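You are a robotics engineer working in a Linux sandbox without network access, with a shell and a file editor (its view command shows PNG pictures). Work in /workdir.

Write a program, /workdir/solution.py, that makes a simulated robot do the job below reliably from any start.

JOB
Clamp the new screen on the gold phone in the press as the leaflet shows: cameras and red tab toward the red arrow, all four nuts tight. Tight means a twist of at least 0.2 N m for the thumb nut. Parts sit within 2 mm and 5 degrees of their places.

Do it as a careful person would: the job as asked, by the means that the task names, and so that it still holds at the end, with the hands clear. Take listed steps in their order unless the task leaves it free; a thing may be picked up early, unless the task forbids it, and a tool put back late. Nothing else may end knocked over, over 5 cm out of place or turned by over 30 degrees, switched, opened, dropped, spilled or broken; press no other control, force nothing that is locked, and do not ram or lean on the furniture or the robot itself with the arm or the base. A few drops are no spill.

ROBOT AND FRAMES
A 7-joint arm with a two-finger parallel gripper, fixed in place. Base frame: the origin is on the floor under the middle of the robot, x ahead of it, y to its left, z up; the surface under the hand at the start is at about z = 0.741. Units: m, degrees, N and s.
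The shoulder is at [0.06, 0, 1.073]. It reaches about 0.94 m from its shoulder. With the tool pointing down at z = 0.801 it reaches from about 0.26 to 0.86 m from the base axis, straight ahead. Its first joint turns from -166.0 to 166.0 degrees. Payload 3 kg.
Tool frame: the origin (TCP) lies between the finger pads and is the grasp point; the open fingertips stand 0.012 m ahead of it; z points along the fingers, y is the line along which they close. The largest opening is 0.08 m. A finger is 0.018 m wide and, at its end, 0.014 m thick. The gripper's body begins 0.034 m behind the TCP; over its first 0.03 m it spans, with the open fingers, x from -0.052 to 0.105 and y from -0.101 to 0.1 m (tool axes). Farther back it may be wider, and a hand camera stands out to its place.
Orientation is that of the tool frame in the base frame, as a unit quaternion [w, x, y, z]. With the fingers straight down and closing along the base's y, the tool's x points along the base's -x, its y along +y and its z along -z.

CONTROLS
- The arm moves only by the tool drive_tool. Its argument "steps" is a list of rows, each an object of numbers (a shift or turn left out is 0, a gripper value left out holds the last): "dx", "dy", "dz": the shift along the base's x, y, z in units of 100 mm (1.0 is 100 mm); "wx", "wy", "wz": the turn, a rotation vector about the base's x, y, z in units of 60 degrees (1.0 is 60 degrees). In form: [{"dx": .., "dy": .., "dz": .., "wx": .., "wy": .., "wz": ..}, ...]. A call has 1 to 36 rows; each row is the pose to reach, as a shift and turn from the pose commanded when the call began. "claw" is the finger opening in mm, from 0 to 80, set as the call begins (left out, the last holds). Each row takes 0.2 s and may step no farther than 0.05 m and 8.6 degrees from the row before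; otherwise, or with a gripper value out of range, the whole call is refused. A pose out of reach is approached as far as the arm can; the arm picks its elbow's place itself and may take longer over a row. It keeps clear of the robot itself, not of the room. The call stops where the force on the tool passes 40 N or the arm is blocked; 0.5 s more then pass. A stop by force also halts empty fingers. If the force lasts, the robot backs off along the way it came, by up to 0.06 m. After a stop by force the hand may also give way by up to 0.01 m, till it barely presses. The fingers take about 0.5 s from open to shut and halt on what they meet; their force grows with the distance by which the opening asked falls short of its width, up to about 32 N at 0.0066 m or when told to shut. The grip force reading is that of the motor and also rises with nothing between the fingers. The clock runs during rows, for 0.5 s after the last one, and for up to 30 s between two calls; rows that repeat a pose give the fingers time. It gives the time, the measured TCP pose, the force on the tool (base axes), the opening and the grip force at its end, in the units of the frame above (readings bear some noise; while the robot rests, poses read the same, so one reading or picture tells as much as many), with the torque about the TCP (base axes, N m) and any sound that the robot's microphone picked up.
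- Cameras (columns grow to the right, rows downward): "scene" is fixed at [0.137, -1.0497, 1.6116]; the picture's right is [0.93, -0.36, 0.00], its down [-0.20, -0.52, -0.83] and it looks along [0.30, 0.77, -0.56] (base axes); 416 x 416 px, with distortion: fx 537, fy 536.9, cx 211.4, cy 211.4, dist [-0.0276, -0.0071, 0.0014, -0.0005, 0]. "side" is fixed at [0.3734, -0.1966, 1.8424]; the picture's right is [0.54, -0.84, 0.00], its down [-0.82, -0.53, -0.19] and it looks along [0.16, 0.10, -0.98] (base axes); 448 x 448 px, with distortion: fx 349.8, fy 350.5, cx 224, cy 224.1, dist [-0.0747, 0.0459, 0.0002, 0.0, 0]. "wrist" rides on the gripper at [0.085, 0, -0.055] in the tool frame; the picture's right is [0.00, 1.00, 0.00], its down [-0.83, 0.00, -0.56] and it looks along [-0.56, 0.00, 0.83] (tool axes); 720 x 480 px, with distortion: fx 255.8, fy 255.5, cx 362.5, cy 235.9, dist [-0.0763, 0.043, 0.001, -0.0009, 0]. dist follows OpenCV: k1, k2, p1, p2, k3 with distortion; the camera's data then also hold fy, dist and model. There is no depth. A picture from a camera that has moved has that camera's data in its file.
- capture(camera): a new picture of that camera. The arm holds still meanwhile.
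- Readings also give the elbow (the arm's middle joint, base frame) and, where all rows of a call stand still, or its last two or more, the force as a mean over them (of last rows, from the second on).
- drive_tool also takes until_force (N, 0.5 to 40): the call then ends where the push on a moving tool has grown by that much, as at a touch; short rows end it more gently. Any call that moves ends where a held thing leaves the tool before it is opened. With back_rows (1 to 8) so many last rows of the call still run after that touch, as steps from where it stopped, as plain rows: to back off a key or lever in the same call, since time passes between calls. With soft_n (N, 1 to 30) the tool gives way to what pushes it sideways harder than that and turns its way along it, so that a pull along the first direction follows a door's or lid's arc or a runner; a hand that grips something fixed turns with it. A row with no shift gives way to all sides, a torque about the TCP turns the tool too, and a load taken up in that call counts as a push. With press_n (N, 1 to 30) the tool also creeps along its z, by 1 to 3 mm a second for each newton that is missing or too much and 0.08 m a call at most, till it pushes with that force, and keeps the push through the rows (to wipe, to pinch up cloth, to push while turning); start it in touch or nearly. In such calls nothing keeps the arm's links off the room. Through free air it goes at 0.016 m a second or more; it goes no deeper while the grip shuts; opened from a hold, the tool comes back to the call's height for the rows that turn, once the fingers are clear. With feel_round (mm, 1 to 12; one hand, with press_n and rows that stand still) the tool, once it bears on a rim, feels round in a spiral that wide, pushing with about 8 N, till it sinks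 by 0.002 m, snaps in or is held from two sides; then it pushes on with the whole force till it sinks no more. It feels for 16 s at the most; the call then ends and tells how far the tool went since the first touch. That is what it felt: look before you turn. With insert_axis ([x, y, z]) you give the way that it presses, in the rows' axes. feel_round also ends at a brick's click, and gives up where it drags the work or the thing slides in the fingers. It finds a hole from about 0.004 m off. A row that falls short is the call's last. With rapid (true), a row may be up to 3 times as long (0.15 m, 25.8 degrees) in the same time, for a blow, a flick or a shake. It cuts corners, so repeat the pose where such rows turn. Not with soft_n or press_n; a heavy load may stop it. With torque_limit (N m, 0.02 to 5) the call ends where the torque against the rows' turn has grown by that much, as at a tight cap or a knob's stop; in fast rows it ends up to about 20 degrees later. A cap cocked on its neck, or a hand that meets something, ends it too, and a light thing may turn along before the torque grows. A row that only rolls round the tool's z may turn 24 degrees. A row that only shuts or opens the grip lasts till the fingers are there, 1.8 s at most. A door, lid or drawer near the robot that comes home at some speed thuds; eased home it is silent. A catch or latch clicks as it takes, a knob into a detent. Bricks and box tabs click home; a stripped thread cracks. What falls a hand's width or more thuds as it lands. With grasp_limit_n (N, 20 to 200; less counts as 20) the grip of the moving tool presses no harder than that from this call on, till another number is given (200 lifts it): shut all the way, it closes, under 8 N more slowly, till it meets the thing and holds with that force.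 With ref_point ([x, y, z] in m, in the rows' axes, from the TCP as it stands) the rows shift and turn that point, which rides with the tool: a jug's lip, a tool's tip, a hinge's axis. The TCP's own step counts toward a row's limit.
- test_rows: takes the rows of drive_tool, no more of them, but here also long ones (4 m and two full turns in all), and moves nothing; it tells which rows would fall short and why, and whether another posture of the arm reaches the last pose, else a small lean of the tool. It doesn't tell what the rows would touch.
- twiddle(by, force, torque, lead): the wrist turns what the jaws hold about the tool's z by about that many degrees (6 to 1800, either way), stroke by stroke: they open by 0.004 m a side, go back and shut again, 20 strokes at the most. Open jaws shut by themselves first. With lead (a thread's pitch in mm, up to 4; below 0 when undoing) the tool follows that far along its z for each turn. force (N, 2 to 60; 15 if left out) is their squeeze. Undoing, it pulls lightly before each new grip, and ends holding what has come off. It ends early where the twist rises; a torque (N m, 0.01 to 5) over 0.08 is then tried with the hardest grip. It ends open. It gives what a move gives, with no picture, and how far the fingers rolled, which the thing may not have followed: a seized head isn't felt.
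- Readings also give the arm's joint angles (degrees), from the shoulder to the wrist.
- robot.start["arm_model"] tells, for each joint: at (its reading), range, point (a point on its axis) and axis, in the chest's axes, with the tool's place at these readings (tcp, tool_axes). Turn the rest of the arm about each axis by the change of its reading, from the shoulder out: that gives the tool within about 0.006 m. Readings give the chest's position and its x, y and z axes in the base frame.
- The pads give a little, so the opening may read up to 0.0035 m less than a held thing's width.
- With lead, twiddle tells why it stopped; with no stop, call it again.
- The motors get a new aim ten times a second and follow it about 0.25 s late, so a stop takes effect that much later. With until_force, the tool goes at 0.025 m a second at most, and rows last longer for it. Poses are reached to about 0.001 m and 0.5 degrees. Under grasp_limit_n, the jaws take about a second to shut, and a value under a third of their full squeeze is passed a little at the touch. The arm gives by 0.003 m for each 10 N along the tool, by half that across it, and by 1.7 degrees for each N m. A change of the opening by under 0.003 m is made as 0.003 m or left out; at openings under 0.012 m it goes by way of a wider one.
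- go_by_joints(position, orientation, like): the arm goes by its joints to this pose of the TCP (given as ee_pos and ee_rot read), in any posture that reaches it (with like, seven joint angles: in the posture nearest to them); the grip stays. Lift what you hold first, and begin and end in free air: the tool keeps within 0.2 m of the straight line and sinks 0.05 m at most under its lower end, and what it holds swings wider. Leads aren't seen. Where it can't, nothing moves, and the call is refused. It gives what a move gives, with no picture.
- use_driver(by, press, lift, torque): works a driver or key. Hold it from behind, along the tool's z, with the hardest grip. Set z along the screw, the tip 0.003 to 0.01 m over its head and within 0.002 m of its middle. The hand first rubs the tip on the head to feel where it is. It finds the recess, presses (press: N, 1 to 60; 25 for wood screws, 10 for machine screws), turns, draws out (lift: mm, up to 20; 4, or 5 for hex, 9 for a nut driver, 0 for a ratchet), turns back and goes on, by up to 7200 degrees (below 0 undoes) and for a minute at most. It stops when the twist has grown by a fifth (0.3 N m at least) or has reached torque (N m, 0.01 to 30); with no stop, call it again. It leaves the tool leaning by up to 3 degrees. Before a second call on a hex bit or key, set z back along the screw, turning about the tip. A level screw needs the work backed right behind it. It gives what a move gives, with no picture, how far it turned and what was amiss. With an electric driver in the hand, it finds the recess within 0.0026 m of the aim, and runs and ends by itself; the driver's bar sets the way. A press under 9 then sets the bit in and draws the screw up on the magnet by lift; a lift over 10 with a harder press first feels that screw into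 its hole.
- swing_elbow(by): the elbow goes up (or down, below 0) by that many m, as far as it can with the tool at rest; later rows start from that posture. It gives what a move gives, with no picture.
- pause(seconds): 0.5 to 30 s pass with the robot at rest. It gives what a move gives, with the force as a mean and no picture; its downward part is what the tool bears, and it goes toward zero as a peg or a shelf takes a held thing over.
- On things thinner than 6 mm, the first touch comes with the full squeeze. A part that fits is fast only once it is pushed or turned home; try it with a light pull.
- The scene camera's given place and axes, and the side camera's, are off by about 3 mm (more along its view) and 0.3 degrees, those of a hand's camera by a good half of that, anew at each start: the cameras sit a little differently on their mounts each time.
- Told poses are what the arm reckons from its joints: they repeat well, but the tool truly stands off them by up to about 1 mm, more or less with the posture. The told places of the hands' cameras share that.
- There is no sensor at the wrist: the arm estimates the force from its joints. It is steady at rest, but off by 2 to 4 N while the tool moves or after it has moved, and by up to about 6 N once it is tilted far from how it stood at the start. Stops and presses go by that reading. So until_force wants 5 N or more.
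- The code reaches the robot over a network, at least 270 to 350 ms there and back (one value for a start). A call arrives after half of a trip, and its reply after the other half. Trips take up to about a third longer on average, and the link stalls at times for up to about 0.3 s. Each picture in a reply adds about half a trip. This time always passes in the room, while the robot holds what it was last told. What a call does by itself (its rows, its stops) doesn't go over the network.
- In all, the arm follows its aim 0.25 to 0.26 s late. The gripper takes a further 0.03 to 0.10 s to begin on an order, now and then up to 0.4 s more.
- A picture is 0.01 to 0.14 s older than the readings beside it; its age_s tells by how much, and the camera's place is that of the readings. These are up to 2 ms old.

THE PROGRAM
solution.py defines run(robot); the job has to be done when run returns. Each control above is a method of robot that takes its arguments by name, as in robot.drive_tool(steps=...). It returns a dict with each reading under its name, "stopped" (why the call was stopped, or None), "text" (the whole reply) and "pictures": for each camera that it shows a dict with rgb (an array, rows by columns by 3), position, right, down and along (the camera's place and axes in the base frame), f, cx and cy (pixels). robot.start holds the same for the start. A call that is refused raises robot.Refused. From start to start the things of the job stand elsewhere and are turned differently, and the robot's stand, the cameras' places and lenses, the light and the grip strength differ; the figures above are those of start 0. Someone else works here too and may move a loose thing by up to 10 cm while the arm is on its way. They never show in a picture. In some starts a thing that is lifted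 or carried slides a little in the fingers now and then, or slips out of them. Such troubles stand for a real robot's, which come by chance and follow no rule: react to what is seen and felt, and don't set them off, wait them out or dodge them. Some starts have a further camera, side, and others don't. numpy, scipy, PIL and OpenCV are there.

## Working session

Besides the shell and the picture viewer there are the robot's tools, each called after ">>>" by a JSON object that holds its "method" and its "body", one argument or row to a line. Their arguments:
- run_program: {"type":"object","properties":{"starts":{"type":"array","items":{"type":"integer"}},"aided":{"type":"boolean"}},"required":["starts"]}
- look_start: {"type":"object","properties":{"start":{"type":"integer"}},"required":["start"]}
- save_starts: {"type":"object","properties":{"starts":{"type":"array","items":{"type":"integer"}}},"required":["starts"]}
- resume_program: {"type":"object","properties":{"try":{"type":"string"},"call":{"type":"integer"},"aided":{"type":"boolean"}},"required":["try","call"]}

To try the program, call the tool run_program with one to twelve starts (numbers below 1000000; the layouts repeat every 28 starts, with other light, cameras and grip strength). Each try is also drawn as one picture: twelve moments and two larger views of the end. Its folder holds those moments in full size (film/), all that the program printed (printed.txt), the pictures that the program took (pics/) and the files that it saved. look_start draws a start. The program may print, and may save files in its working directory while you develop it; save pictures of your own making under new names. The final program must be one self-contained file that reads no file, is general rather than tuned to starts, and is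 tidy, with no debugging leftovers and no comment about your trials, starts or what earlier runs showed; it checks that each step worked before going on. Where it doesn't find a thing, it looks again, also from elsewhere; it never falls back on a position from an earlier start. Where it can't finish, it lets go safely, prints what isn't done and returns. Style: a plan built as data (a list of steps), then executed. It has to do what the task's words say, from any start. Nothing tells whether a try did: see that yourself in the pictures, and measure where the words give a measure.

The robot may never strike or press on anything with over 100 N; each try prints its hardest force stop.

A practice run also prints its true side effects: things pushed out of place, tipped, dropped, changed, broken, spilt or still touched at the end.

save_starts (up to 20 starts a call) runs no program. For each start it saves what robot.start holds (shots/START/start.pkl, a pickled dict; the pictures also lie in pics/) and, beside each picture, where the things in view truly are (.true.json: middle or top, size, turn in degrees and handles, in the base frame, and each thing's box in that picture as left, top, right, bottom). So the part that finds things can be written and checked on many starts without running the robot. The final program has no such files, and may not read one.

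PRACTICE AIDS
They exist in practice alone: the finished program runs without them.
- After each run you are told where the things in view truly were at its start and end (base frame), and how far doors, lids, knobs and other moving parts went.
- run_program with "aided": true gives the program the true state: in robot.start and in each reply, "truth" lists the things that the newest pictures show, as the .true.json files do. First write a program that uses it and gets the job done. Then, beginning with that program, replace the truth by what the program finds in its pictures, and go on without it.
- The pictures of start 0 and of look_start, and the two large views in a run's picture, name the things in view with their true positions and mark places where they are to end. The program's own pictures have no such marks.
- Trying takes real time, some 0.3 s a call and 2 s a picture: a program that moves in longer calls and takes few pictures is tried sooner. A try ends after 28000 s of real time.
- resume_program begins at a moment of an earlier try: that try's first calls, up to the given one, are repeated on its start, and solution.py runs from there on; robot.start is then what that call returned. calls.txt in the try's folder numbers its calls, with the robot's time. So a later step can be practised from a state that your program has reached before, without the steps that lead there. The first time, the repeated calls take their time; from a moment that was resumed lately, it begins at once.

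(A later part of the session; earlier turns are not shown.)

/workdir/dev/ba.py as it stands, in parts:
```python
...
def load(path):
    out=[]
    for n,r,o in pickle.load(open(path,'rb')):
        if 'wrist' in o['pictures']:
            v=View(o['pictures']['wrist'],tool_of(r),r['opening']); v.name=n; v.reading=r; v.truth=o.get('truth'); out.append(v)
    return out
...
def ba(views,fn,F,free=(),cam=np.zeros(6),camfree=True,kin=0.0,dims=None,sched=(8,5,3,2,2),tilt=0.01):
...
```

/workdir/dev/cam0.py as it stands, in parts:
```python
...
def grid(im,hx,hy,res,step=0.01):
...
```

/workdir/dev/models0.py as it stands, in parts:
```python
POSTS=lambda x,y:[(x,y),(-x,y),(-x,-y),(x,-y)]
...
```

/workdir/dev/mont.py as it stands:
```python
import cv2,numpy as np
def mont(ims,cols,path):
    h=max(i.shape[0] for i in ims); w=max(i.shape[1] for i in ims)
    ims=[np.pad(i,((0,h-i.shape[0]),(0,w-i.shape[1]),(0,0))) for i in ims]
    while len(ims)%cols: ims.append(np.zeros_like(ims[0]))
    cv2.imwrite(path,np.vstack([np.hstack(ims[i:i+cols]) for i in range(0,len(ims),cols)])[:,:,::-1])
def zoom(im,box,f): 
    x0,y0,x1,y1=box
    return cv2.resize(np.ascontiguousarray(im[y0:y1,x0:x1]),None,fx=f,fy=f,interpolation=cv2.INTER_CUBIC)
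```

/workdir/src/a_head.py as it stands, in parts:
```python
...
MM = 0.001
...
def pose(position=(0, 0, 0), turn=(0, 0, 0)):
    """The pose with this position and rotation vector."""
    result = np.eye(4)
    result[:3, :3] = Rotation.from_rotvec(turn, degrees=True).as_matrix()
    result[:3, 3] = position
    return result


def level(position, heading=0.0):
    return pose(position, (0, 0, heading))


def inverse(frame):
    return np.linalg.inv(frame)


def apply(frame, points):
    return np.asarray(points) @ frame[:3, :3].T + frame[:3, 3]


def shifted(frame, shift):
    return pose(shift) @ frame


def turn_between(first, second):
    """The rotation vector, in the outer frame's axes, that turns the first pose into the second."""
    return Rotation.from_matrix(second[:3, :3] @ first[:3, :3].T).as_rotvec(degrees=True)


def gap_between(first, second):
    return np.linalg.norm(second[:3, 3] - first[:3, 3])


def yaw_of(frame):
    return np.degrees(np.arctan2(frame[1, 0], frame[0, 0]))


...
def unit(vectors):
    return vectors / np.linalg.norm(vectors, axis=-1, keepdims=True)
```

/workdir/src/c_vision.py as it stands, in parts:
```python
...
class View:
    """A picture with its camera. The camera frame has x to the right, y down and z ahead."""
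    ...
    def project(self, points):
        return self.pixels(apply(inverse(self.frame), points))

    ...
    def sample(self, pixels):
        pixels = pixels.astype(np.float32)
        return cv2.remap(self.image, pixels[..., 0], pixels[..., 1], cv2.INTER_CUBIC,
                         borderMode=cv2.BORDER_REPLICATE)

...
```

View /workdir/view/a.png

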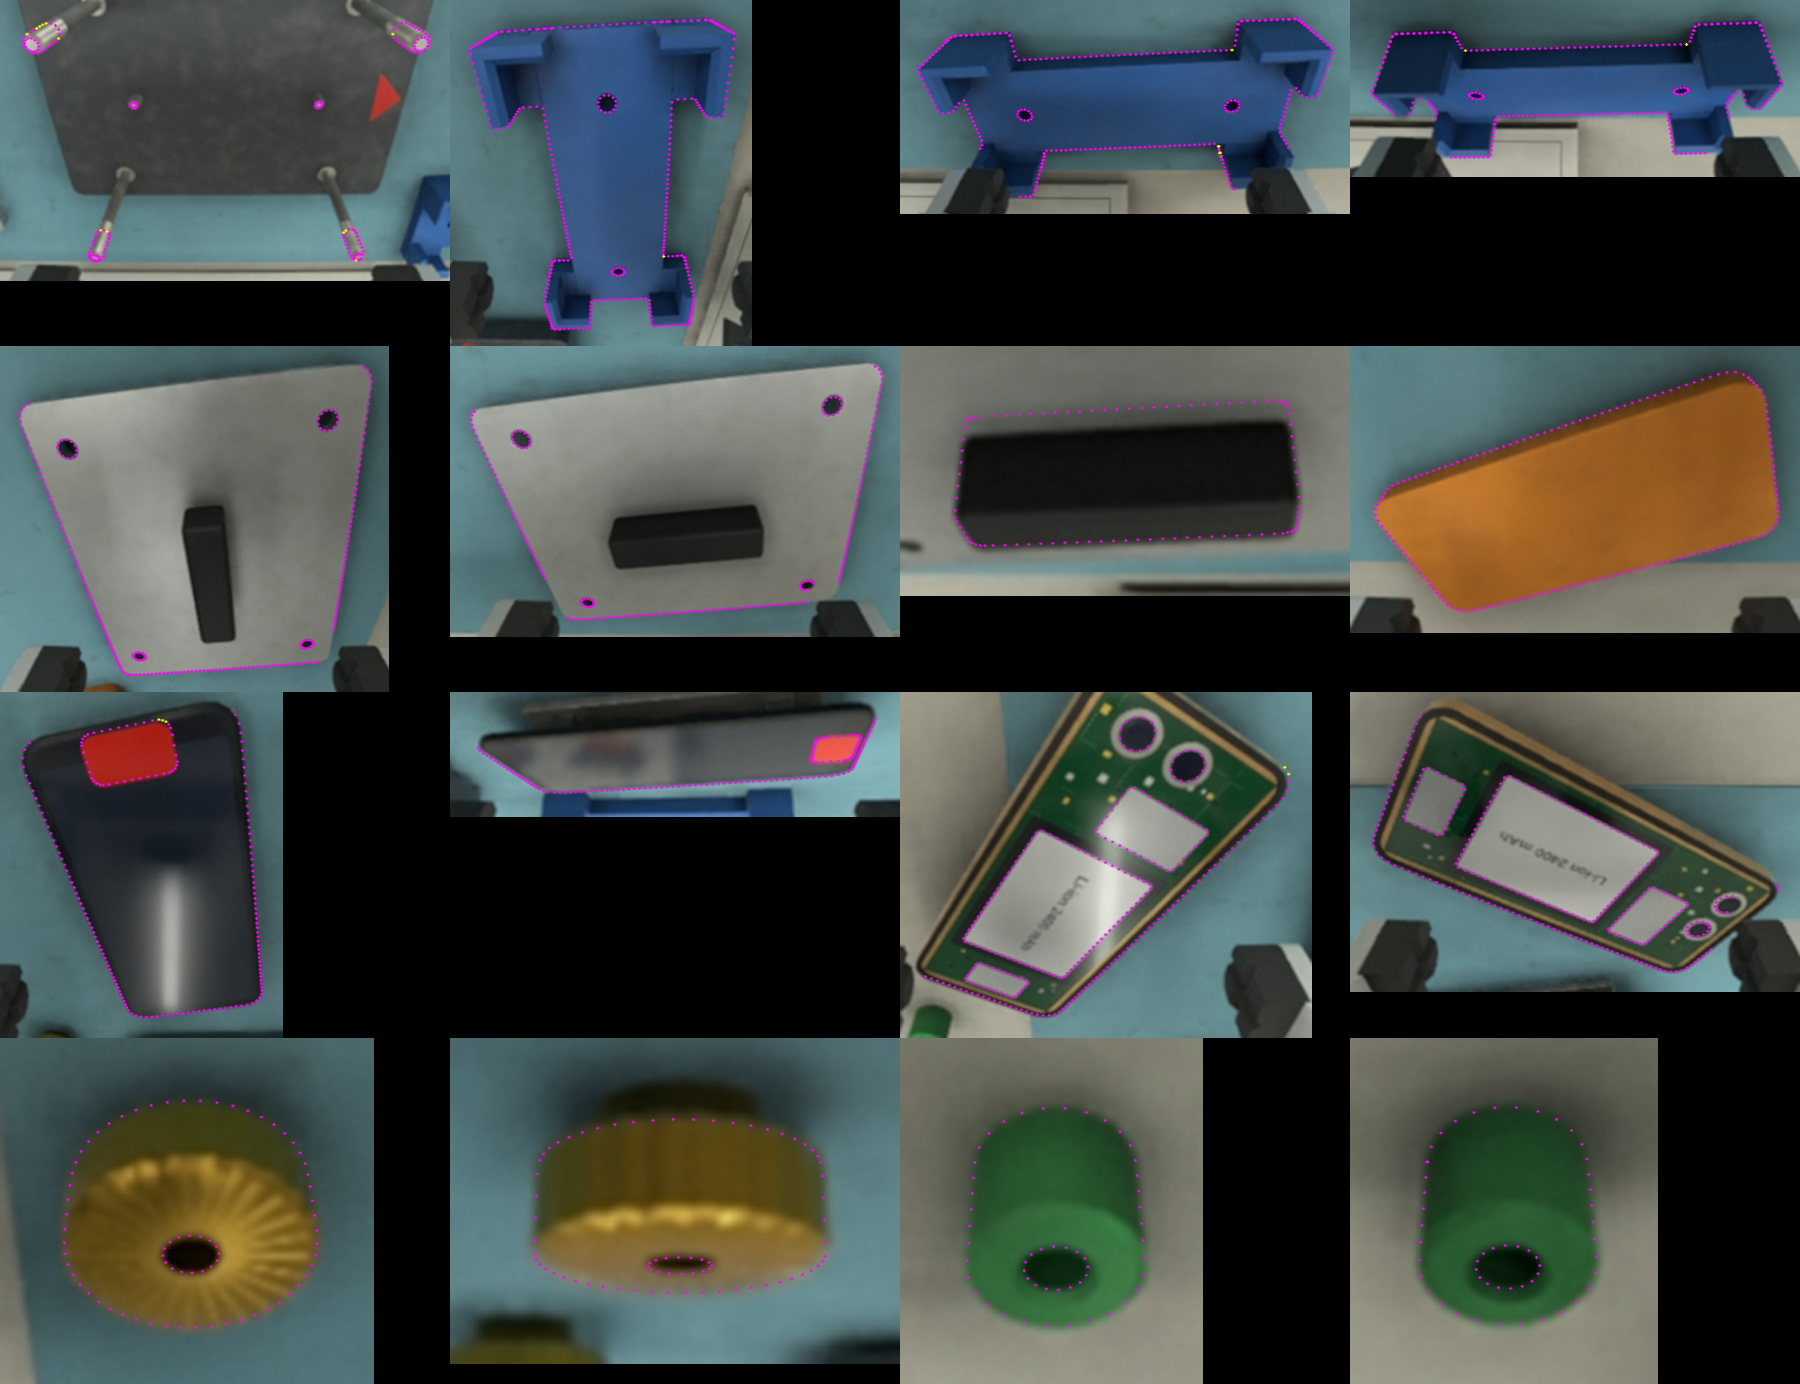

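```bash
cd /workdir; python3 - <<'E'
import pickle, numpy as np, json
for s in range(28):
    d=pickle.load(open(f'shots/{s}/start.pkl','rb')); m=d['arm_model']
    best=[]
    for c in d['pictures']:
        t=json.load(open(f'shots/{s}/pics/000_{c}.true.json'))['things']
        if len(t)>len(best): best=t
    out=''
    for n in ('phone mould','pressure plate','press base','new screen'):
        t=[t for t in best if t['name']==n][0]; c=t['centre']; phi=np.degrees(np.arctan2(c[1],c[0]-.06))
        out+=' | %s r=%.3f az=%4.0f rel=%4.0f'%(n[-5:],np.hypot(c[0]-.06,c[1]),phi,(t['yaw']-phi+90)%180-90)
    print(s,m['point'][0],out)
E
```

```text
0 [0.06, 0.0, 0.0]  | mould r=0.741 az=  21 rel=  66 | plate r=0.694 az= -17 rel=  18 |  base r=0.682 az=  -1 rel=  88 | creen r=0.646 az=  20 rel=  67
1 [0.06, 0.0, 0.0]  | mould r=0.777 az=  30 rel=  54 | plate r=0.666 az= -12 rel= -84 |  base r=0.606 az=   8 rel= -90 | creen r=0.669 az=  31 rel=  71
2 [0.06, 0.0, 0.0]  | mould r=0.786 az=  18 rel=  86 | plate r=0.786 az= -25 rel=  40 |  base r=0.694 az=   2 rel=  90 | creen r=0.697 az=  20 rel=  70
3 [0.06, 0.0, 0.0]  | mould r=0.714 az=  23 rel=  65 | plate r=0.678 az= -15 rel= -74 |  base r=0.616 az=   6 rel=  84 | creen r=0.601 az=  27 rel=  63
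4 [0.06, 0.0, 0.0]  | mould r=0.815 az=  30 rel=  42 | plate r=0.681 az=  -3 rel= -78 |  base r=0.654 az=  14 rel=  88 | creen r=0.694 az=  36 rel=  79
5 [0.06, 0.0, 0.0]  | mould r=0.743 az=  26 rel=  83 | plate r=0.660 az= -14 rel= -80 |  base r=0.619 az=  10 rel= -10 | creen r=0.641 az=  29 rel=  62
6 [0.06, 0.0, 0.0]  | mould r=0.804 az=  62 rel=  73 | plate r=0.781 az=  31 rel= -71 |  base r=0.774 az=  47 rel=  87 | creen r=0.730 az=  70 rel=  71
7 [0.06, 0.0, 0.0]  | mould r=0.822 az=  32 rel=  49 | plate r=0.703 az=  -0 rel= -90 |  base r=0.669 az=  20 rel= -51 | creen r=0.695 az=  37 rel=  51
8 [0.06, 0.0, 0.0]  | mould r=0.837 az=  32 rel=  42 | plate r=0.705 az=  -4 rel= -88 |  base r=0.666 az=  16 rel= -57 | creen r=0.704 az=  33 rel=  57
9 [0.06, 0.0, 0.0]  | mould r=0.746 az=  21 rel=  82 | plate r=0.826 az= -24 rel=  49 |  base r=0.632 az=  -5 rel=   5 | creen r=0.573 az=  13 rel=  79
10 [0.06, 0.0, 0.0]  | mould r=0.823 az=  31 rel=  66 | plate r=0.679 az=  -3 rel= -17 |  base r=0.683 az=  14 rel=  76 | creen r=0.720 az=  31 rel=  56
11 [0.06, 0.0, 0.0]  | mould r=0.828 az=  70 rel=  63 | plate r=0.863 az=  31 rel=  17 |  base r=0.757 az=  51 rel=  86 | creen r=0.684 az=  68 rel=  79
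12 [0.06, 0.0, 0.0]  | mould r=0.852 az=  69 rel=  80 | plate r=0.890 az=  31 rel= -19 |  base r=0.712 az=  51 rel= -57 | creen r=0.767 az=  74 rel=  63
13 [0.06, 0.0, 0.0]  | mould r=0.733 az=  21 rel=  70 | plate r=0.745 az= -21 rel= -81 |  base r=0.637 az=   8 rel= -15 | creen r=0.657 az=  24 rel=  67
14 [0.06, 0.0, 0.0]  | mould r=0.849 az=  70 rel=  68 | plate r=0.751 az=  39 rel= -87 |  base r=0.771 az=  55 rel=  76 | creen r=0.781 az=  77 rel=  50
15 [0.06, 0.0, 0.0]  | mould r=0.865 az=  72 rel=  49 | plate r=0.772 az=  34 rel=  11 |  base r=0.745 az=  53 rel=  82 | creen r=0.745 az=  72 rel=  54
16 [0.06, 0.0, 0.0]  | mould r=0.854 az=  61 rel= -89 | plate r=0.837 az=  33 rel= -69 |  base r=0.792 az=  47 rel= -82 | creen r=0.770 az=  67 rel=  74
17 [0.06, 0.0, 0.0]  | mould r=0.835 az= -20 rel=  34 | plate r=0.847 az= -65 rel= -77 |  base r=0.630 az= -40 rel=  85 | creen r=0.635 az= -23 rel=  63
18 [0.06, 0.0, 0.0]  | mould r=0.429 az=  18 rel= -18 | plate r=0.714 az= -14 rel= -80 |  base r=0.637 az=   4 rel=  -1 | creen r=0.649 az=  26 rel=  66
19 [0.06, 0.0, 0.0]  | mould r=0.732 az=  22 rel=  71 | plate r=0.654 az= -13 rel= -71 |  base r=0.595 az=   8 rel=  82 | creen r=0.617 az=  27 rel=  74
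20 [0.06, 0.0, 0.0]  | mould r=0.861 az=  71 rel=  76 | plate r=0.754 az=  42 rel=  88 |  base r=0.757 az=  60 rel=  76 | creen r=0.743 az=  75 rel=  61
21 [0.06, 0.0, 0.0]  | mould r=0.819 az=  29 rel=  69 | plate r=0.705 az=  -4 rel= -86 |  base r=0.662 az=  12 rel=  85 | creen r=0.742 az=  35 rel=  68
22 [0.06, 0.0, 0.0]  | mould r=0.833 az=  30 rel=  74 | plate r=0.712 az= -13 rel=  15 |  base r=0.615 az=  10 rel=   7 | creen r=0.712 az=  31 rel=  50
23 [0.06, 0.0, 0.0]  | mould r=0.827 az=  28 rel= -32 | plate r=0.705 az= -14 rel= -79 |  base r=0.673 az=   3 rel= -65 | creen r=0.733 az=  20 rel=  66
24 [0.06, 0.0, 0.0]  | mould r=0.526 az=  38 rel=  63 | plate r=0.692 az=  -3 rel=  -2 |  base r=0.610 az=  11 rel= -15 | creen r=0.738 az=  22 rel= -84
25 [0.06, 0.0, 0.0]  | mould r=0.754 az=  32 rel=  61 | plate r=0.796 az= -15 rel= -15 |  base r=0.624 az=  13 rel=  64 | creen r=0.647 az=  31 rel=  56
26 [0.06, 0.0, 0.0]  | mould r=0.889 az=  39 rel=  52 | plate r=0.693 az=   1 rel=  89 |  base r=0.714 az=  16 rel=  82 | creen r=0.743 az=  36 rel=  50
27 [0.06, 0.0, 0.0]  | mould r=0.784 az=  28 rel=  65 | plate r=0.630 az=  -9 rel=  17 |  base r=0.703 az=   9 rel=  89 | creen r=0.695 az=  31 rel=  54
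```

```bash
cd /workdir; cat > dev/xarm.py <<'E'
import pickle
def tool_of(r):
    q=r['ee_rot']; T=pose(r['ee_pos']); T[:3,:3]=Rotation.from_quat([*q[1:],q[0]]).as_matrix(); return T
DOWN=pose(turn=(0,180,0))
def hand(p,yaw,lean=0,roll=0): return level(p,yaw)@pose(turn=(0,-lean,0))@pose(turn=(roll,0,0))@DOWN
class A:
    def __init__(s,r):
        s.r=r; s.last=r.start; s.aim=tool_of(r.start); s.log=[]
    def rows(s,T,step=0.04,ang=8,hold=1,via=None):
        d=T[:3,3]-s.aim[:3,3]; w=turn_between(s.aim,T)
        n=int(max(1,np.ceil(np.linalg.norm(d)/step),np.ceil(np.linalg.norm(w)/ang)))
        rows=[dict(zip(('dx','dy','dz','wx','wy','wz'),map(float,np.r_[d*10,w/60]*(i/n)))) for i in range(1,n+1)]
        return rows+[rows[-1]]*hold
    def say(s,tag,T=None):
        r=s.last; m=tool_of(r); T=s.aim if T is None else T
        print(tag,'t=%.1f'%r['time'],'p',(m[:3,3]*1000).round(1),'yaw %.1f'%yaw_of(m@DOWN),'err',((m-T)[:3,3]*1000).round(1),turn_between(T,m).round(1),'F',r['ft_force'],'M',r['moment'],'op',r['opening'],'g',r['grip_force'],r['stopped'] or '',{k:v for k,v in r.items() if k not in('stopped','text','time','ee_pos','ee_rot','ft_force','moment','opening','grip_force','joint angles','elbow','chest position','chest axes','truth','pictures','arm_model','joints allow a turn about the tool\'s z of')} or '')
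    def go(s,T,tag=None,step=0.04,ang=8,hold=1,**k):
        s.last=s.r.drive_tool(steps=s.rows(T,step,ang,hold),**k); s.aim=T
        e=gap_between(tool_of(s.last),T)
        if tag or s.last['stopped'] or e>0.002: s.say(tag or 'go')
        if s.last['stopped'] or 'press_n' in k: s.aim=tool_of(s.last)
    def by(s,d,tag=None,**k): s.go(shifted(s.aim,np.array(d)*MM),tag,**k)
    def claw(s,w,tag=None,**k): s.go(s.aim,tag,hold=0,claw=w,**k)
    def cap(s,name,cam='wrist'):
        o=s.r.capture(camera=cam); s.log.append((name,s.last,o))
        return View(o['pictures'][cam],tool_of(s.last) if cam=='wrist' else None,s.last['opening'])
    def truth(s,name,k=0):
        t=[t for t in s.T if t['name']==name][k]; c=t['centre']; return level([c[0],c[1],t['foot_top_z'][0]],t['yaw'])
    def save(s): pickle.dump(s.log,open('log.pkl','wb'))
E
cat > dev/e3.py <<'E'
def run(robot):
    a=A(robot); a.T=robot.start['truth']
    sc=robot.start['pictures']['scene']; c=np.array(sc['position']); al=np.array(sc['along']); print(c,al)
    p=c+al*0.42; print(p)
    a.go(hand([0.35,0.3,1.1],0)); a.go(hand(p-[0,0,0.03],0),'front')
    for i in range(3):
        a.last=robot.pause(seconds=1); a.say('pause')
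    az=np.degrees(np.arctan2(al[1],al[0]))
    for yaw,lean,roll in ((az-90,0,40),(az-90,0,-40),(az-180,50,0),(az-180,-10,0),(az,-50,0)):
        T=hand(p-[0,0,0.03],yaw,lean,roll)
        o=robot.test_rows(steps=a.rows(T,1,90,0)); print({k:v for k,v in o.items() if k!='truth'})
        a.go(hand(p-[0,0,0.03],yaw)); a.go(T,'pose'); a.cap('hand','scene'); a.go(hand(p-[0,0,0.03],yaw))
    B=a.truth('press base')
    a.go(hand([0.4,0.45,1.0],45))
    for x in (0.55,0.6,0.65):
        o=robot.test_rows(steps=a.rows(hand([x,x,0.77],45),1,90,0)); print(o['text'])
    o=robot.test_rows(steps=a.rows(hand([0.4,0.45,1.0],-100),1,50,0)); print({k:v for k,v in o.items() if k!='truth'})
    for d in (-0.15,-0.1,0.05,0.1):
        a.go(hand([0.44+d*0.7,0.6-d*0.7,1.0],45,10)); a.cap('leaf')
    P=apply(B,[(x*MM,y*MM,0.068) for x,y in POSTS(56,45)]); r=np.hypot(P[:,0]-.06,P[:,1]); print(r)
    q=P[np.argmin(r)]
    a.go(hand(q+[0,0,0.05],45),claw=30); a.cap('post'); a.go(hand(q,45),'atpost',step=0.01)
    a.claw(0,'grip')
    u=unit((q-B[:3,3])*[1,1,0])
    for i in range(4): a.by(u*15,'drag',step=0.003)
    a.claw(30,'open'); a.by([0,0,60],'up'); a.cap('post')
    for d in ([0.3,0,0],[0.3,0,0],[0.3,0,0],[-0.3,0,0],[0,0.5,0],[0,0.5,0],[0,0,-0.5],[0,0,-0.5]): a.by(d,'small%s'%d)
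    a.save()
E
cat src/a_head.py src/b_shape.py src/c_vision.py dev/models0.py dev/xarm.py dev/e3.py > solution.py
```

```text
(no output)
```

>>> {"method": "run_program", "body": {
  "starts": [20],
  "aided": true
}}

```text
start 20: the program ran to its end; ended at 90 s after 62 calls; force stops 0; side effects: none; picture: runs/006_start20/film.png
truly, at the start (base frame, m): press base middle [0.441, 0.654, 0.78], turned -44.0 degrees; phone mould middle [0.336, 0.816, 0.755], turned -33.0 degrees; opened gold phone middle [0.189, 0.557, 0.759], turned -17.0 degrees; new screen middle [0.248, 0.719, 0.757], turned -44.0 degrees; pressure pad middle [0.547, 0.365, 0.747], turned 117.0 degrees; pressure plate middle [0.617, 0.508, 0.755], turned -50.0 degrees; rubber buffer middle [0.409, 0.436, 0.75], turned 61.0 degrees; rubber buffer middle [0.407, 0.529, 0.75], turned -170.0 degrees; rubber buffer middle [0.339, 0.613, 0.75], turned 100.0 degrees; rubber buffer middle [0.301, 0.518, 0.75], turned 176.0 degrees; thumb nut middle [0.486, 0.307, 0.749], turned 161.0 degrees; thumb nut middle [0.52, 0.213, 0.747], turned 138.0 degrees; thumb nut middle [0.415, 0.376, 0.747], turned 140.0 degrees; thumb nut middle [0.643, 0.29, 0.749], turned -121.0 degrees; phone rest middle [0.189, 0.556, 0.748], turned -17.0 degrees
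truly, at the end (base frame, m): press base middle [0.444, 0.601, 0.78], turned -40.0 degrees; phone mould middle [0.336, 0.816, 0.755], turned -33.0 degrees; opened gold phone middle [0.189, 0.557, 0.759], turned -17.0 degrees; new screen middle [0.248, 0.719, 0.757], turned -44.0 degrees; pressure pad middle [0.547, 0.365, 0.747], turned 117.0 degrees; pressure plate middle [0.617, 0.508, 0.755], turned -50.0 degrees; rubber buffer middle [0.409, 0.436, 0.75], turned 61.0 degrees; rubber buffer middle [0.407, 0.529, 0.75], turned -170.0 degrees; rubber buffer middle [0.333, 0.603, 0.75], turned 97.0 degrees; rubber buffer middle [0.301, 0.518, 0.75], turned 176.0 degrees; thumb nut middle [0.486, 0.307, 0.749], turned 161.0 degrees; thumb nut middle [0.52, 0.213, 0.747], turned 138.0 degrees; thumb nut middle [0.415, 0.376, 0.747], turned 140.0 degrees; thumb nut middle [0.643, 0.29, 0.749], turned -121.0 degrees; phone rest middle [0.189, 0.556, 0.748], turned -17.0 degrees; leaflet middle [0.636, 0.777, 0.873], turned -44.0 degrees
n reach', 'every row is in reach': '', 'pictures': {}}
[0.78994399 0.81509806 0.72942751 0.70120693]
atpost t=67.5 p [450.2 583.2 810.5] yaw 44.8 err [0.2 0.5 0.5] [-0.   0.1 -0.2] F [1.8, -1.3, 1.6] M [0.09, 0.13, 0.03] op 0.0302 g 0.0  
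grip t=68.7 p [450.3 583.1 810. ] yaw 44.8 err [0.3 0.4 0. ] [-0.   0.1 -0.2] F [1.7, -1.4, 2.5] M [0.16, 0.19, 0.03] op 0.006 g 19.5  {'mean force': [1.65, -1.46, 2.19]}
drag t=70.7 p [448.8 572.7 809.8] yaw 45.1 err [-3.1  4.9 -0.2] [-0.   0.   0.1] F [-1.4, 10.8, -0.2] M [-0.21, 0.32, 0.01] op 0.006 g 20.3  
drag t=72.7 p [450.7 556.1 809.1] yaw 45.1 err [-3.1  3.1 -0.9] [-0.   0.   0.1] F [-3.2, 7.5, 0.5] M [-0.02, 0.09, 0.02] op 0.006 g 20.1  
drag t=74.8 p [452.3 541.2 808.7] yaw 45.0 err [-3.4  3.1 -1.3] [-0.1  0.1  0. ] F [-3.7, 8.5, 0.1] M [0.1, -0.13, -0.01] op 0.0057 g 19.8  
drag t=76.8 p [454.5 526.6 808. ] yaw 45.1 err [-3.1  3.4 -2. ] [-0.   0.1  0.1] F [-3.2, 8.7, 0.3] M [0.0, 0.0, -0.07] op 0.0057 g 19.7  
open t=78.4 p [454.4 526.7 808. ] yaw 45.1 err [-3.2  3.5 -2. ] [-0.   0.1  0.1] F [-0.2, 0.2, 0.3] M [0.03, 0.07, -0.11] op 0.0297 g 0.1  {'mean force': [-0.26, 0.36, 0.35]}
up t=79.8 p [457.8 523.2 870.6] yaw 45.0 err [ 0.2 -0.   0.6] [-0.   0.1  0. ] F [-0.2, 0.3, -0.9] M [0.0, -0.02, -0.14] op 0.0297 g 0.1  
small[0.3, 0, 0] t=81.5 p [457.8 523.2 870.2] yaw 45.0 err [-0.1 -0.   0.2] [-0.   0.1  0. ] F [-0.2, -0.1, -1.1] M [0.05, -0.06, -0.15] op 0.0297 g 0.0  
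small[0.3, 0, 0] t=82.8 p [458.5 523.3 870. ] yaw 45.0 err [ 0.3  0.1 -0. ] [-0.   0.1  0. ] F [0.6, -0.7, -0.8] M [0.11, 0.07, -0.13] op 0.0297 g 0.1  
small[0.3, 0, 0] t=84.0 p [458.5 523.3 870.1] yaw 45.0 err [0.  0.1 0.1] [-0.   0.1  0. ] F [0.5, -0.8, -0.8] M [0.11, 0.06, -0.14] op 0.0297 g 0.1  
small[-0.3, 0, 0] t=85.2 p [458.5 523.3 870.1] yaw 45.0 err [0.3 0.1 0.1] [-0.   0.1  0. ] F [0.5, -0.7, -0.8] M [0.12, 0.06, -0.14] op 0.0297 g 0.0  
small[0, 0.5, 0] t=86.4 p [458.5 523.3 870.1] yaw 45.0 err [ 0.3 -0.4  0.1] [-0.   0.1  0. ] F [0.6, -0.7, -0.8] M [0.11, 0.07, -0.13] op 0.0297 g 0.0  
small[0, 0.5, 0] t=87.8 p [458.4 524.3 870.2] yaw 45.2 err [0.2 0.1 0.2] [-0.   0.1  0.2] F [0.2, -0.3, -0.6] M [0.17, -0.05, -0.06] op 0.0297 g 0.0  
small[0, 0, -0.5] t=89.0 p [458.4 524.3 870.3] yaw 45.0 err [0.2 0.1 0.8] [-0.   0.1  0. ] F [0.2, -0.4, -0.5] M [0.18, -0.05, -0.09] op 0.0297 g 0.0  
small[0, 0, -0.5] t=90.2 p [458.5 524.4 869.1] yaw 45.0 err [0.3 0.2 0.1] [-0.   0.1  0. ] F [0.7, 0.2, 0.3] M [0.08, 0.01, -0.04] op 0.0297 g 0.0
```

```bash
cd /workdir; head -24 runs/006_start20/printed.txt | cut -c1-420; python3 - <<'E'
import sys; sys.path.insert(0,'dev')
from mont import *
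import pickle
L=pickle.load(open('runs/006_start20/log.pkl','rb'))
g=lambda i:list(L[i][2]['pictures'].values())[0]['rgb']
mont([zoom(g(i),(0,0,416,416),1.3) for i in range(5)]+[zoom(g(6),(0,0,720,480),.75)],3,'view/a.png')
E
```

```text
[ 0.5125 -0.184   1.4457] [-0.1845  0.722  -0.6668]
[0.43501  0.11924  1.165644]
front t=5.2 p [ 435.   119.2 1135.5] yaw 0.1 err [-0.  -0.  -0.1] [-0.   0.   0.1] F [-0.2, 0.0, -0.6] M [0.0, 0.07, 0.01] op 0.08 g 0.1  
pause t=7.0 p [ 435.1  119.2 1135.5] yaw 0.1 err [ 0.1 -0.  -0.1] [-0.   0.   0.1] F [-0.1, 0.1, -0.4] M [0.04, 0.07, -0.01] op 0.08 g 0.1  {'mean force': [-0.1, 0.04, -0.29]}
pause t=8.9 p [ 435.1  119.2 1135.5] yaw 0.1 err [ 0.1 -0.  -0.1] [-0.   0.   0.1] F [-0.1, 0.1, -0.3] M [0.01, 0.07, -0.01] op 0.08 g 0.0  {'mean force': [-0.11, 0.05, -0.28]}
pause t=10.7 p [ 435.1  119.2 1135.5] yaw 0.1 err [ 0.1 -0.  -0.1] [-0.   0.   0.1] F [-0.1, 0.0, -0.3] M [0.02, 0.06, -0.01] op 0.08 g 0.1  {'mean force': [-0.11, 0.04, -0.28]}
{'stopped': None, 'text': 'every row is in reach', 'every row is in reach': '', 'pictures': {}}
pose t=14.7 p [ 435.2  118.8 1135.8] yaw 14.3 err [ 0.2 -0.4  0.2] [ 0.2  0.1 -0. ] F [2.6, -0.5, -1.1] M [0.31, 0.21, 0.13] op 0.08 g 0.1  
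{'stopped': None, 'text': 'every row is in reach', 'every row is in reach': '', 'pictures': {}}
pose t=21.3 p [ 435.6  119.  1136.2] yaw 14.1 err [ 0.6 -0.2  0.6] [ 0.2 -0.1 -0.2] F [1.2, -1.5, -0.1] M [0.22, 0.3, -0.19] op 0.08 g 0.1  
{'stopped': None, 'text': 'every row is in reach', 'every row is in reach': '', 'pictures': {}}
pose t=30.2 p [ 435.5  119.2 1136.2] yaw -75.5 err [ 0.5 -0.   0.6] [-0.1  0.1  0.1] F [0.2, -1.7, -0.9] M [0.15, 0.39, -0.18] op 0.08 g 0.2  
{'stopped': None, 'text': 'every row is in reach', 'every row is in reach': '', 'pictures': {}}
pose t=36.1 p [ 435.5  118.9 1136.3] yaw -75.5 err [ 0.5 -0.3  0.7] [ 0.2 -0.2  0.1] F [0.6, 0.7, 0.3] M [0.05, 0.03, 0.01] op 0.08 g 0.0  
{'stopped': None, 'text': 'every row is in reach', 'every row is in reach': '', 'pictures': {}}
pose t=46.4 p [ 435.1  119.2 1135.7] yaw 104.2 err [ 0.1 -0.   0.1] [ 0.   0.1 -0.2] F [2.1, 0.5, -0.7] M [-0.01, 0.47, -0.36] op 0.08 g 0.0  
every row is in reach
would fall short: row 1 (row 1: the arm is stretched; short by 0.008 m and 0.0 degrees; no clear posture reaches the last pose from here; it does with the tool turned by [30.0, 0.0, 0.0] degrees about the base axes)
would fall short: row 1 (row 1: the arm is stretched; short by 0.088 m and 0.0 degrees; no clear posture reaches the last pose from here)
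{'stopped': None, 'text': 'every row is in reach', 'every row is in reach': '', 'pictures': {}}
[0.78994399 0.81509806 0.72942751 0.70120693]
atpost t=67.5 p [450.2 583.2 810.5] yaw 44.8 err [0.2 0.5 0.5] [-0.   0.1 -0.2] F [1.8, -1.3, 1.6] M [0.09, 0.13, 0.03] op 0.0302 g 0.0  
grip t=68.7 p [450.3 583.1 810. ] yaw 44.8 err [0.3 0.4 0. ] [-0.   0.1 -0.2] F [1.7, -1.4, 2.5] M [0.16, 0.19, 0.03] op 0.006 g 19.5  {'mean force': [1.65, -1.46, 2.19]}
drag t=70.7 p [448.8 572.7 809.8] yaw 45.1 err [-3.1  4.9 -0.2] [-0.   0.   0.1] F [-1.4, 10.8, -0.2] M [-0.21, 0.32, 0.01] op 0.006 g 20.3  
```

View /workdir/view/a.png

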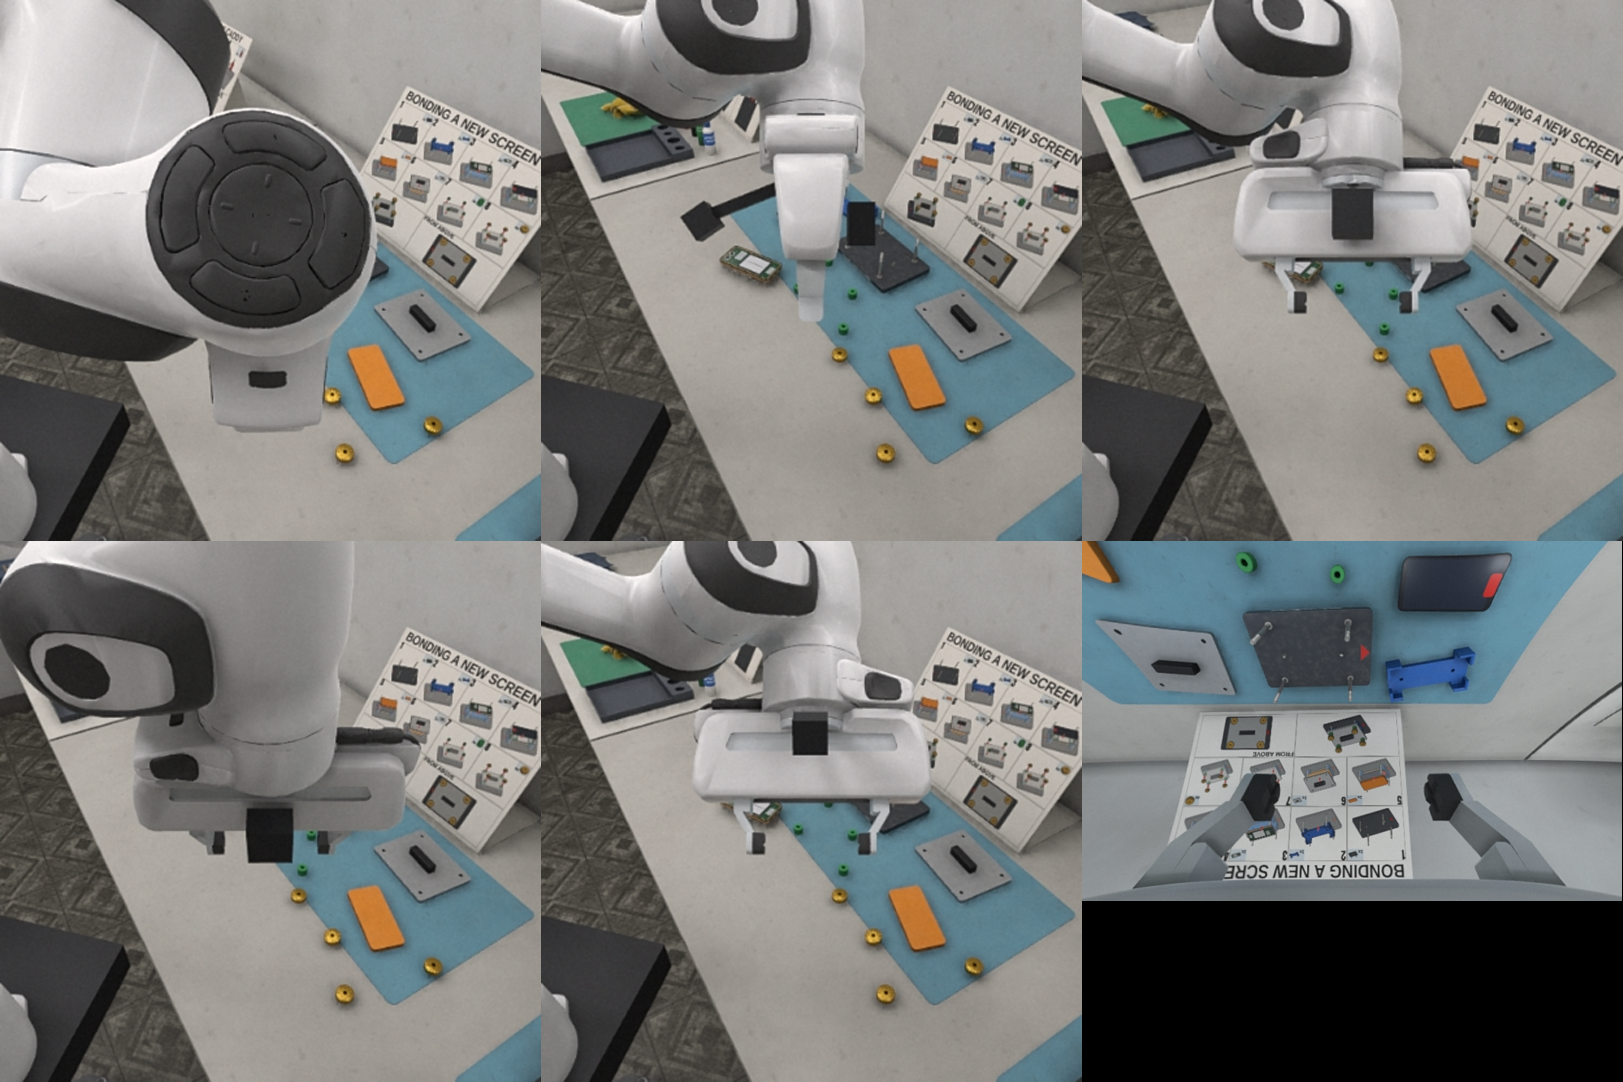

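```bash
cd /workdir; cat > dev/t3.py <<'E'
exec(open('dev/ba.py').read())
from cam0 import grid
L=pickle.load(open('runs/006_start20/log.pkl','rb'))
ims=[]
for i,ax,off in ((1,0,0),(4,1,0)):
    v=View(L[i][2]['pictures']['scene']); T=tool_of(L[i][1]); hx,hy,res=.13,.1,.0003
    X,Y=np.meshgrid(np.arange(-hx,hx+1e-9,res),np.arange(hy,-hy-1e-9,-res))
    P=np.zeros(X.shape+(3,)); P[...,ax]=X; P[...,2]=-(Y+0.07)
    print(apply(inverse(T),v.frame[:3,3]))
    ims.append(grid(np.clip(v.sample(v.project(apply(T,P))),0,255).astype(np.uint8),hx,hy,res))
mont(ims,2,'view/a.png')
V=[v for v in load('runs/006_start20/log.pkl') if v.name=='leaf']
def rays(v,px):
    K=np.array([[v.focal[0],0,v.centre[0]],[0,v.focal[1],v.centre[1]],[0,0,1]])
    n=cv2.undistortPointsIter(px.reshape(-1,1,2).astype(np.float64),K,v.dist,None,None,(3,30,1e-7)).reshape(-1,2)
    return unit(np.c_[n,np.ones(len(n))])@v.frame[:3,:3].T
pts=[]
for a,b in ((V[0],V[1]),(V[2],V[3])):
    ga,gb=[cv2.cvtColor(v.image.astype(np.uint8),cv2.COLOR_RGB2GRAY) for v in (a,b)]
    p=cv2.goodFeaturesToTrack(ga,800,0.01,5); q,st,_=cv2.calcOpticalFlowPyrLK(ga,gb,p,None,winSize=(15,15),maxLevel=4)
    r1,r2=rays(a,p),rays(b,q); o1,o2=a.frame[:3,3],b.frame[:3,3]
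    n=np.cross(r1,r2); t=np.sum(np.cross(o2-o1,r2)*n,1)/np.maximum(np.sum(n*n,1),1e-12); P=o1+t[:,None]*r1
    e=np.linalg.norm(b.project(P)-q[:,0],axis=1); ok=(e<0.7)&(t>.1)&(t<.8)&(st[:,0]>0); pts.append(P[ok])
P=np.vstack(pts); Q=apply(inverse(level([.636,.777,.74],46)),P); Q=Q[(Q[:,2]>0.02)&(abs(Q[:,1])<.2)&(abs(Q[:,0])<.15)]
for _ in range(5):
    A=np.c_[Q[:,2],Q[:,1],np.ones(len(Q))]; c=np.linalg.lstsq(A,Q[:,0],rcond=None)[0]; r=A@c-Q[:,0]; Q=Q[abs(r)<max(2*r.std(),.004)]
print(len(Q),c,np.degrees(np.arctan(c[0])),r.std(),Q.min(0),Q.max(0))
v=V[1]; F=level([.636,.777,.74],46)@pose([c[2],0,0],(0,np.degrees(np.arctan(c[0])),0)); hx,hy,res=.22,.2,.0007
X,Y=np.meshgrid(np.arange(-hx,hx+1e-9,res),np.arange(hy,-hy-1e-9,-res)); 
mont([grid(np.clip(v.sample(v.project(apply(F,np.stack([0*X,-X,Y+.15],-1)))),0,255).astype(np.uint8),hx,hy,res,.05) for v in (V[1],View(L[0][2]['pictures']['scene']))],2,'view/b.png')
E
python3 dev/t3.py
```

```text
[-0.00151183 -0.43831162 -0.03732954]
[ 0.43862822 -0.00073156  0.04032055]
351 [ 0.58078036  0.00792656 -0.10244076] 30.147178569768734 0.002020060757268059 [-0.09340791 -0.19954938  0.02040447] [0.05445689 0.19896244 0.26250863]
```

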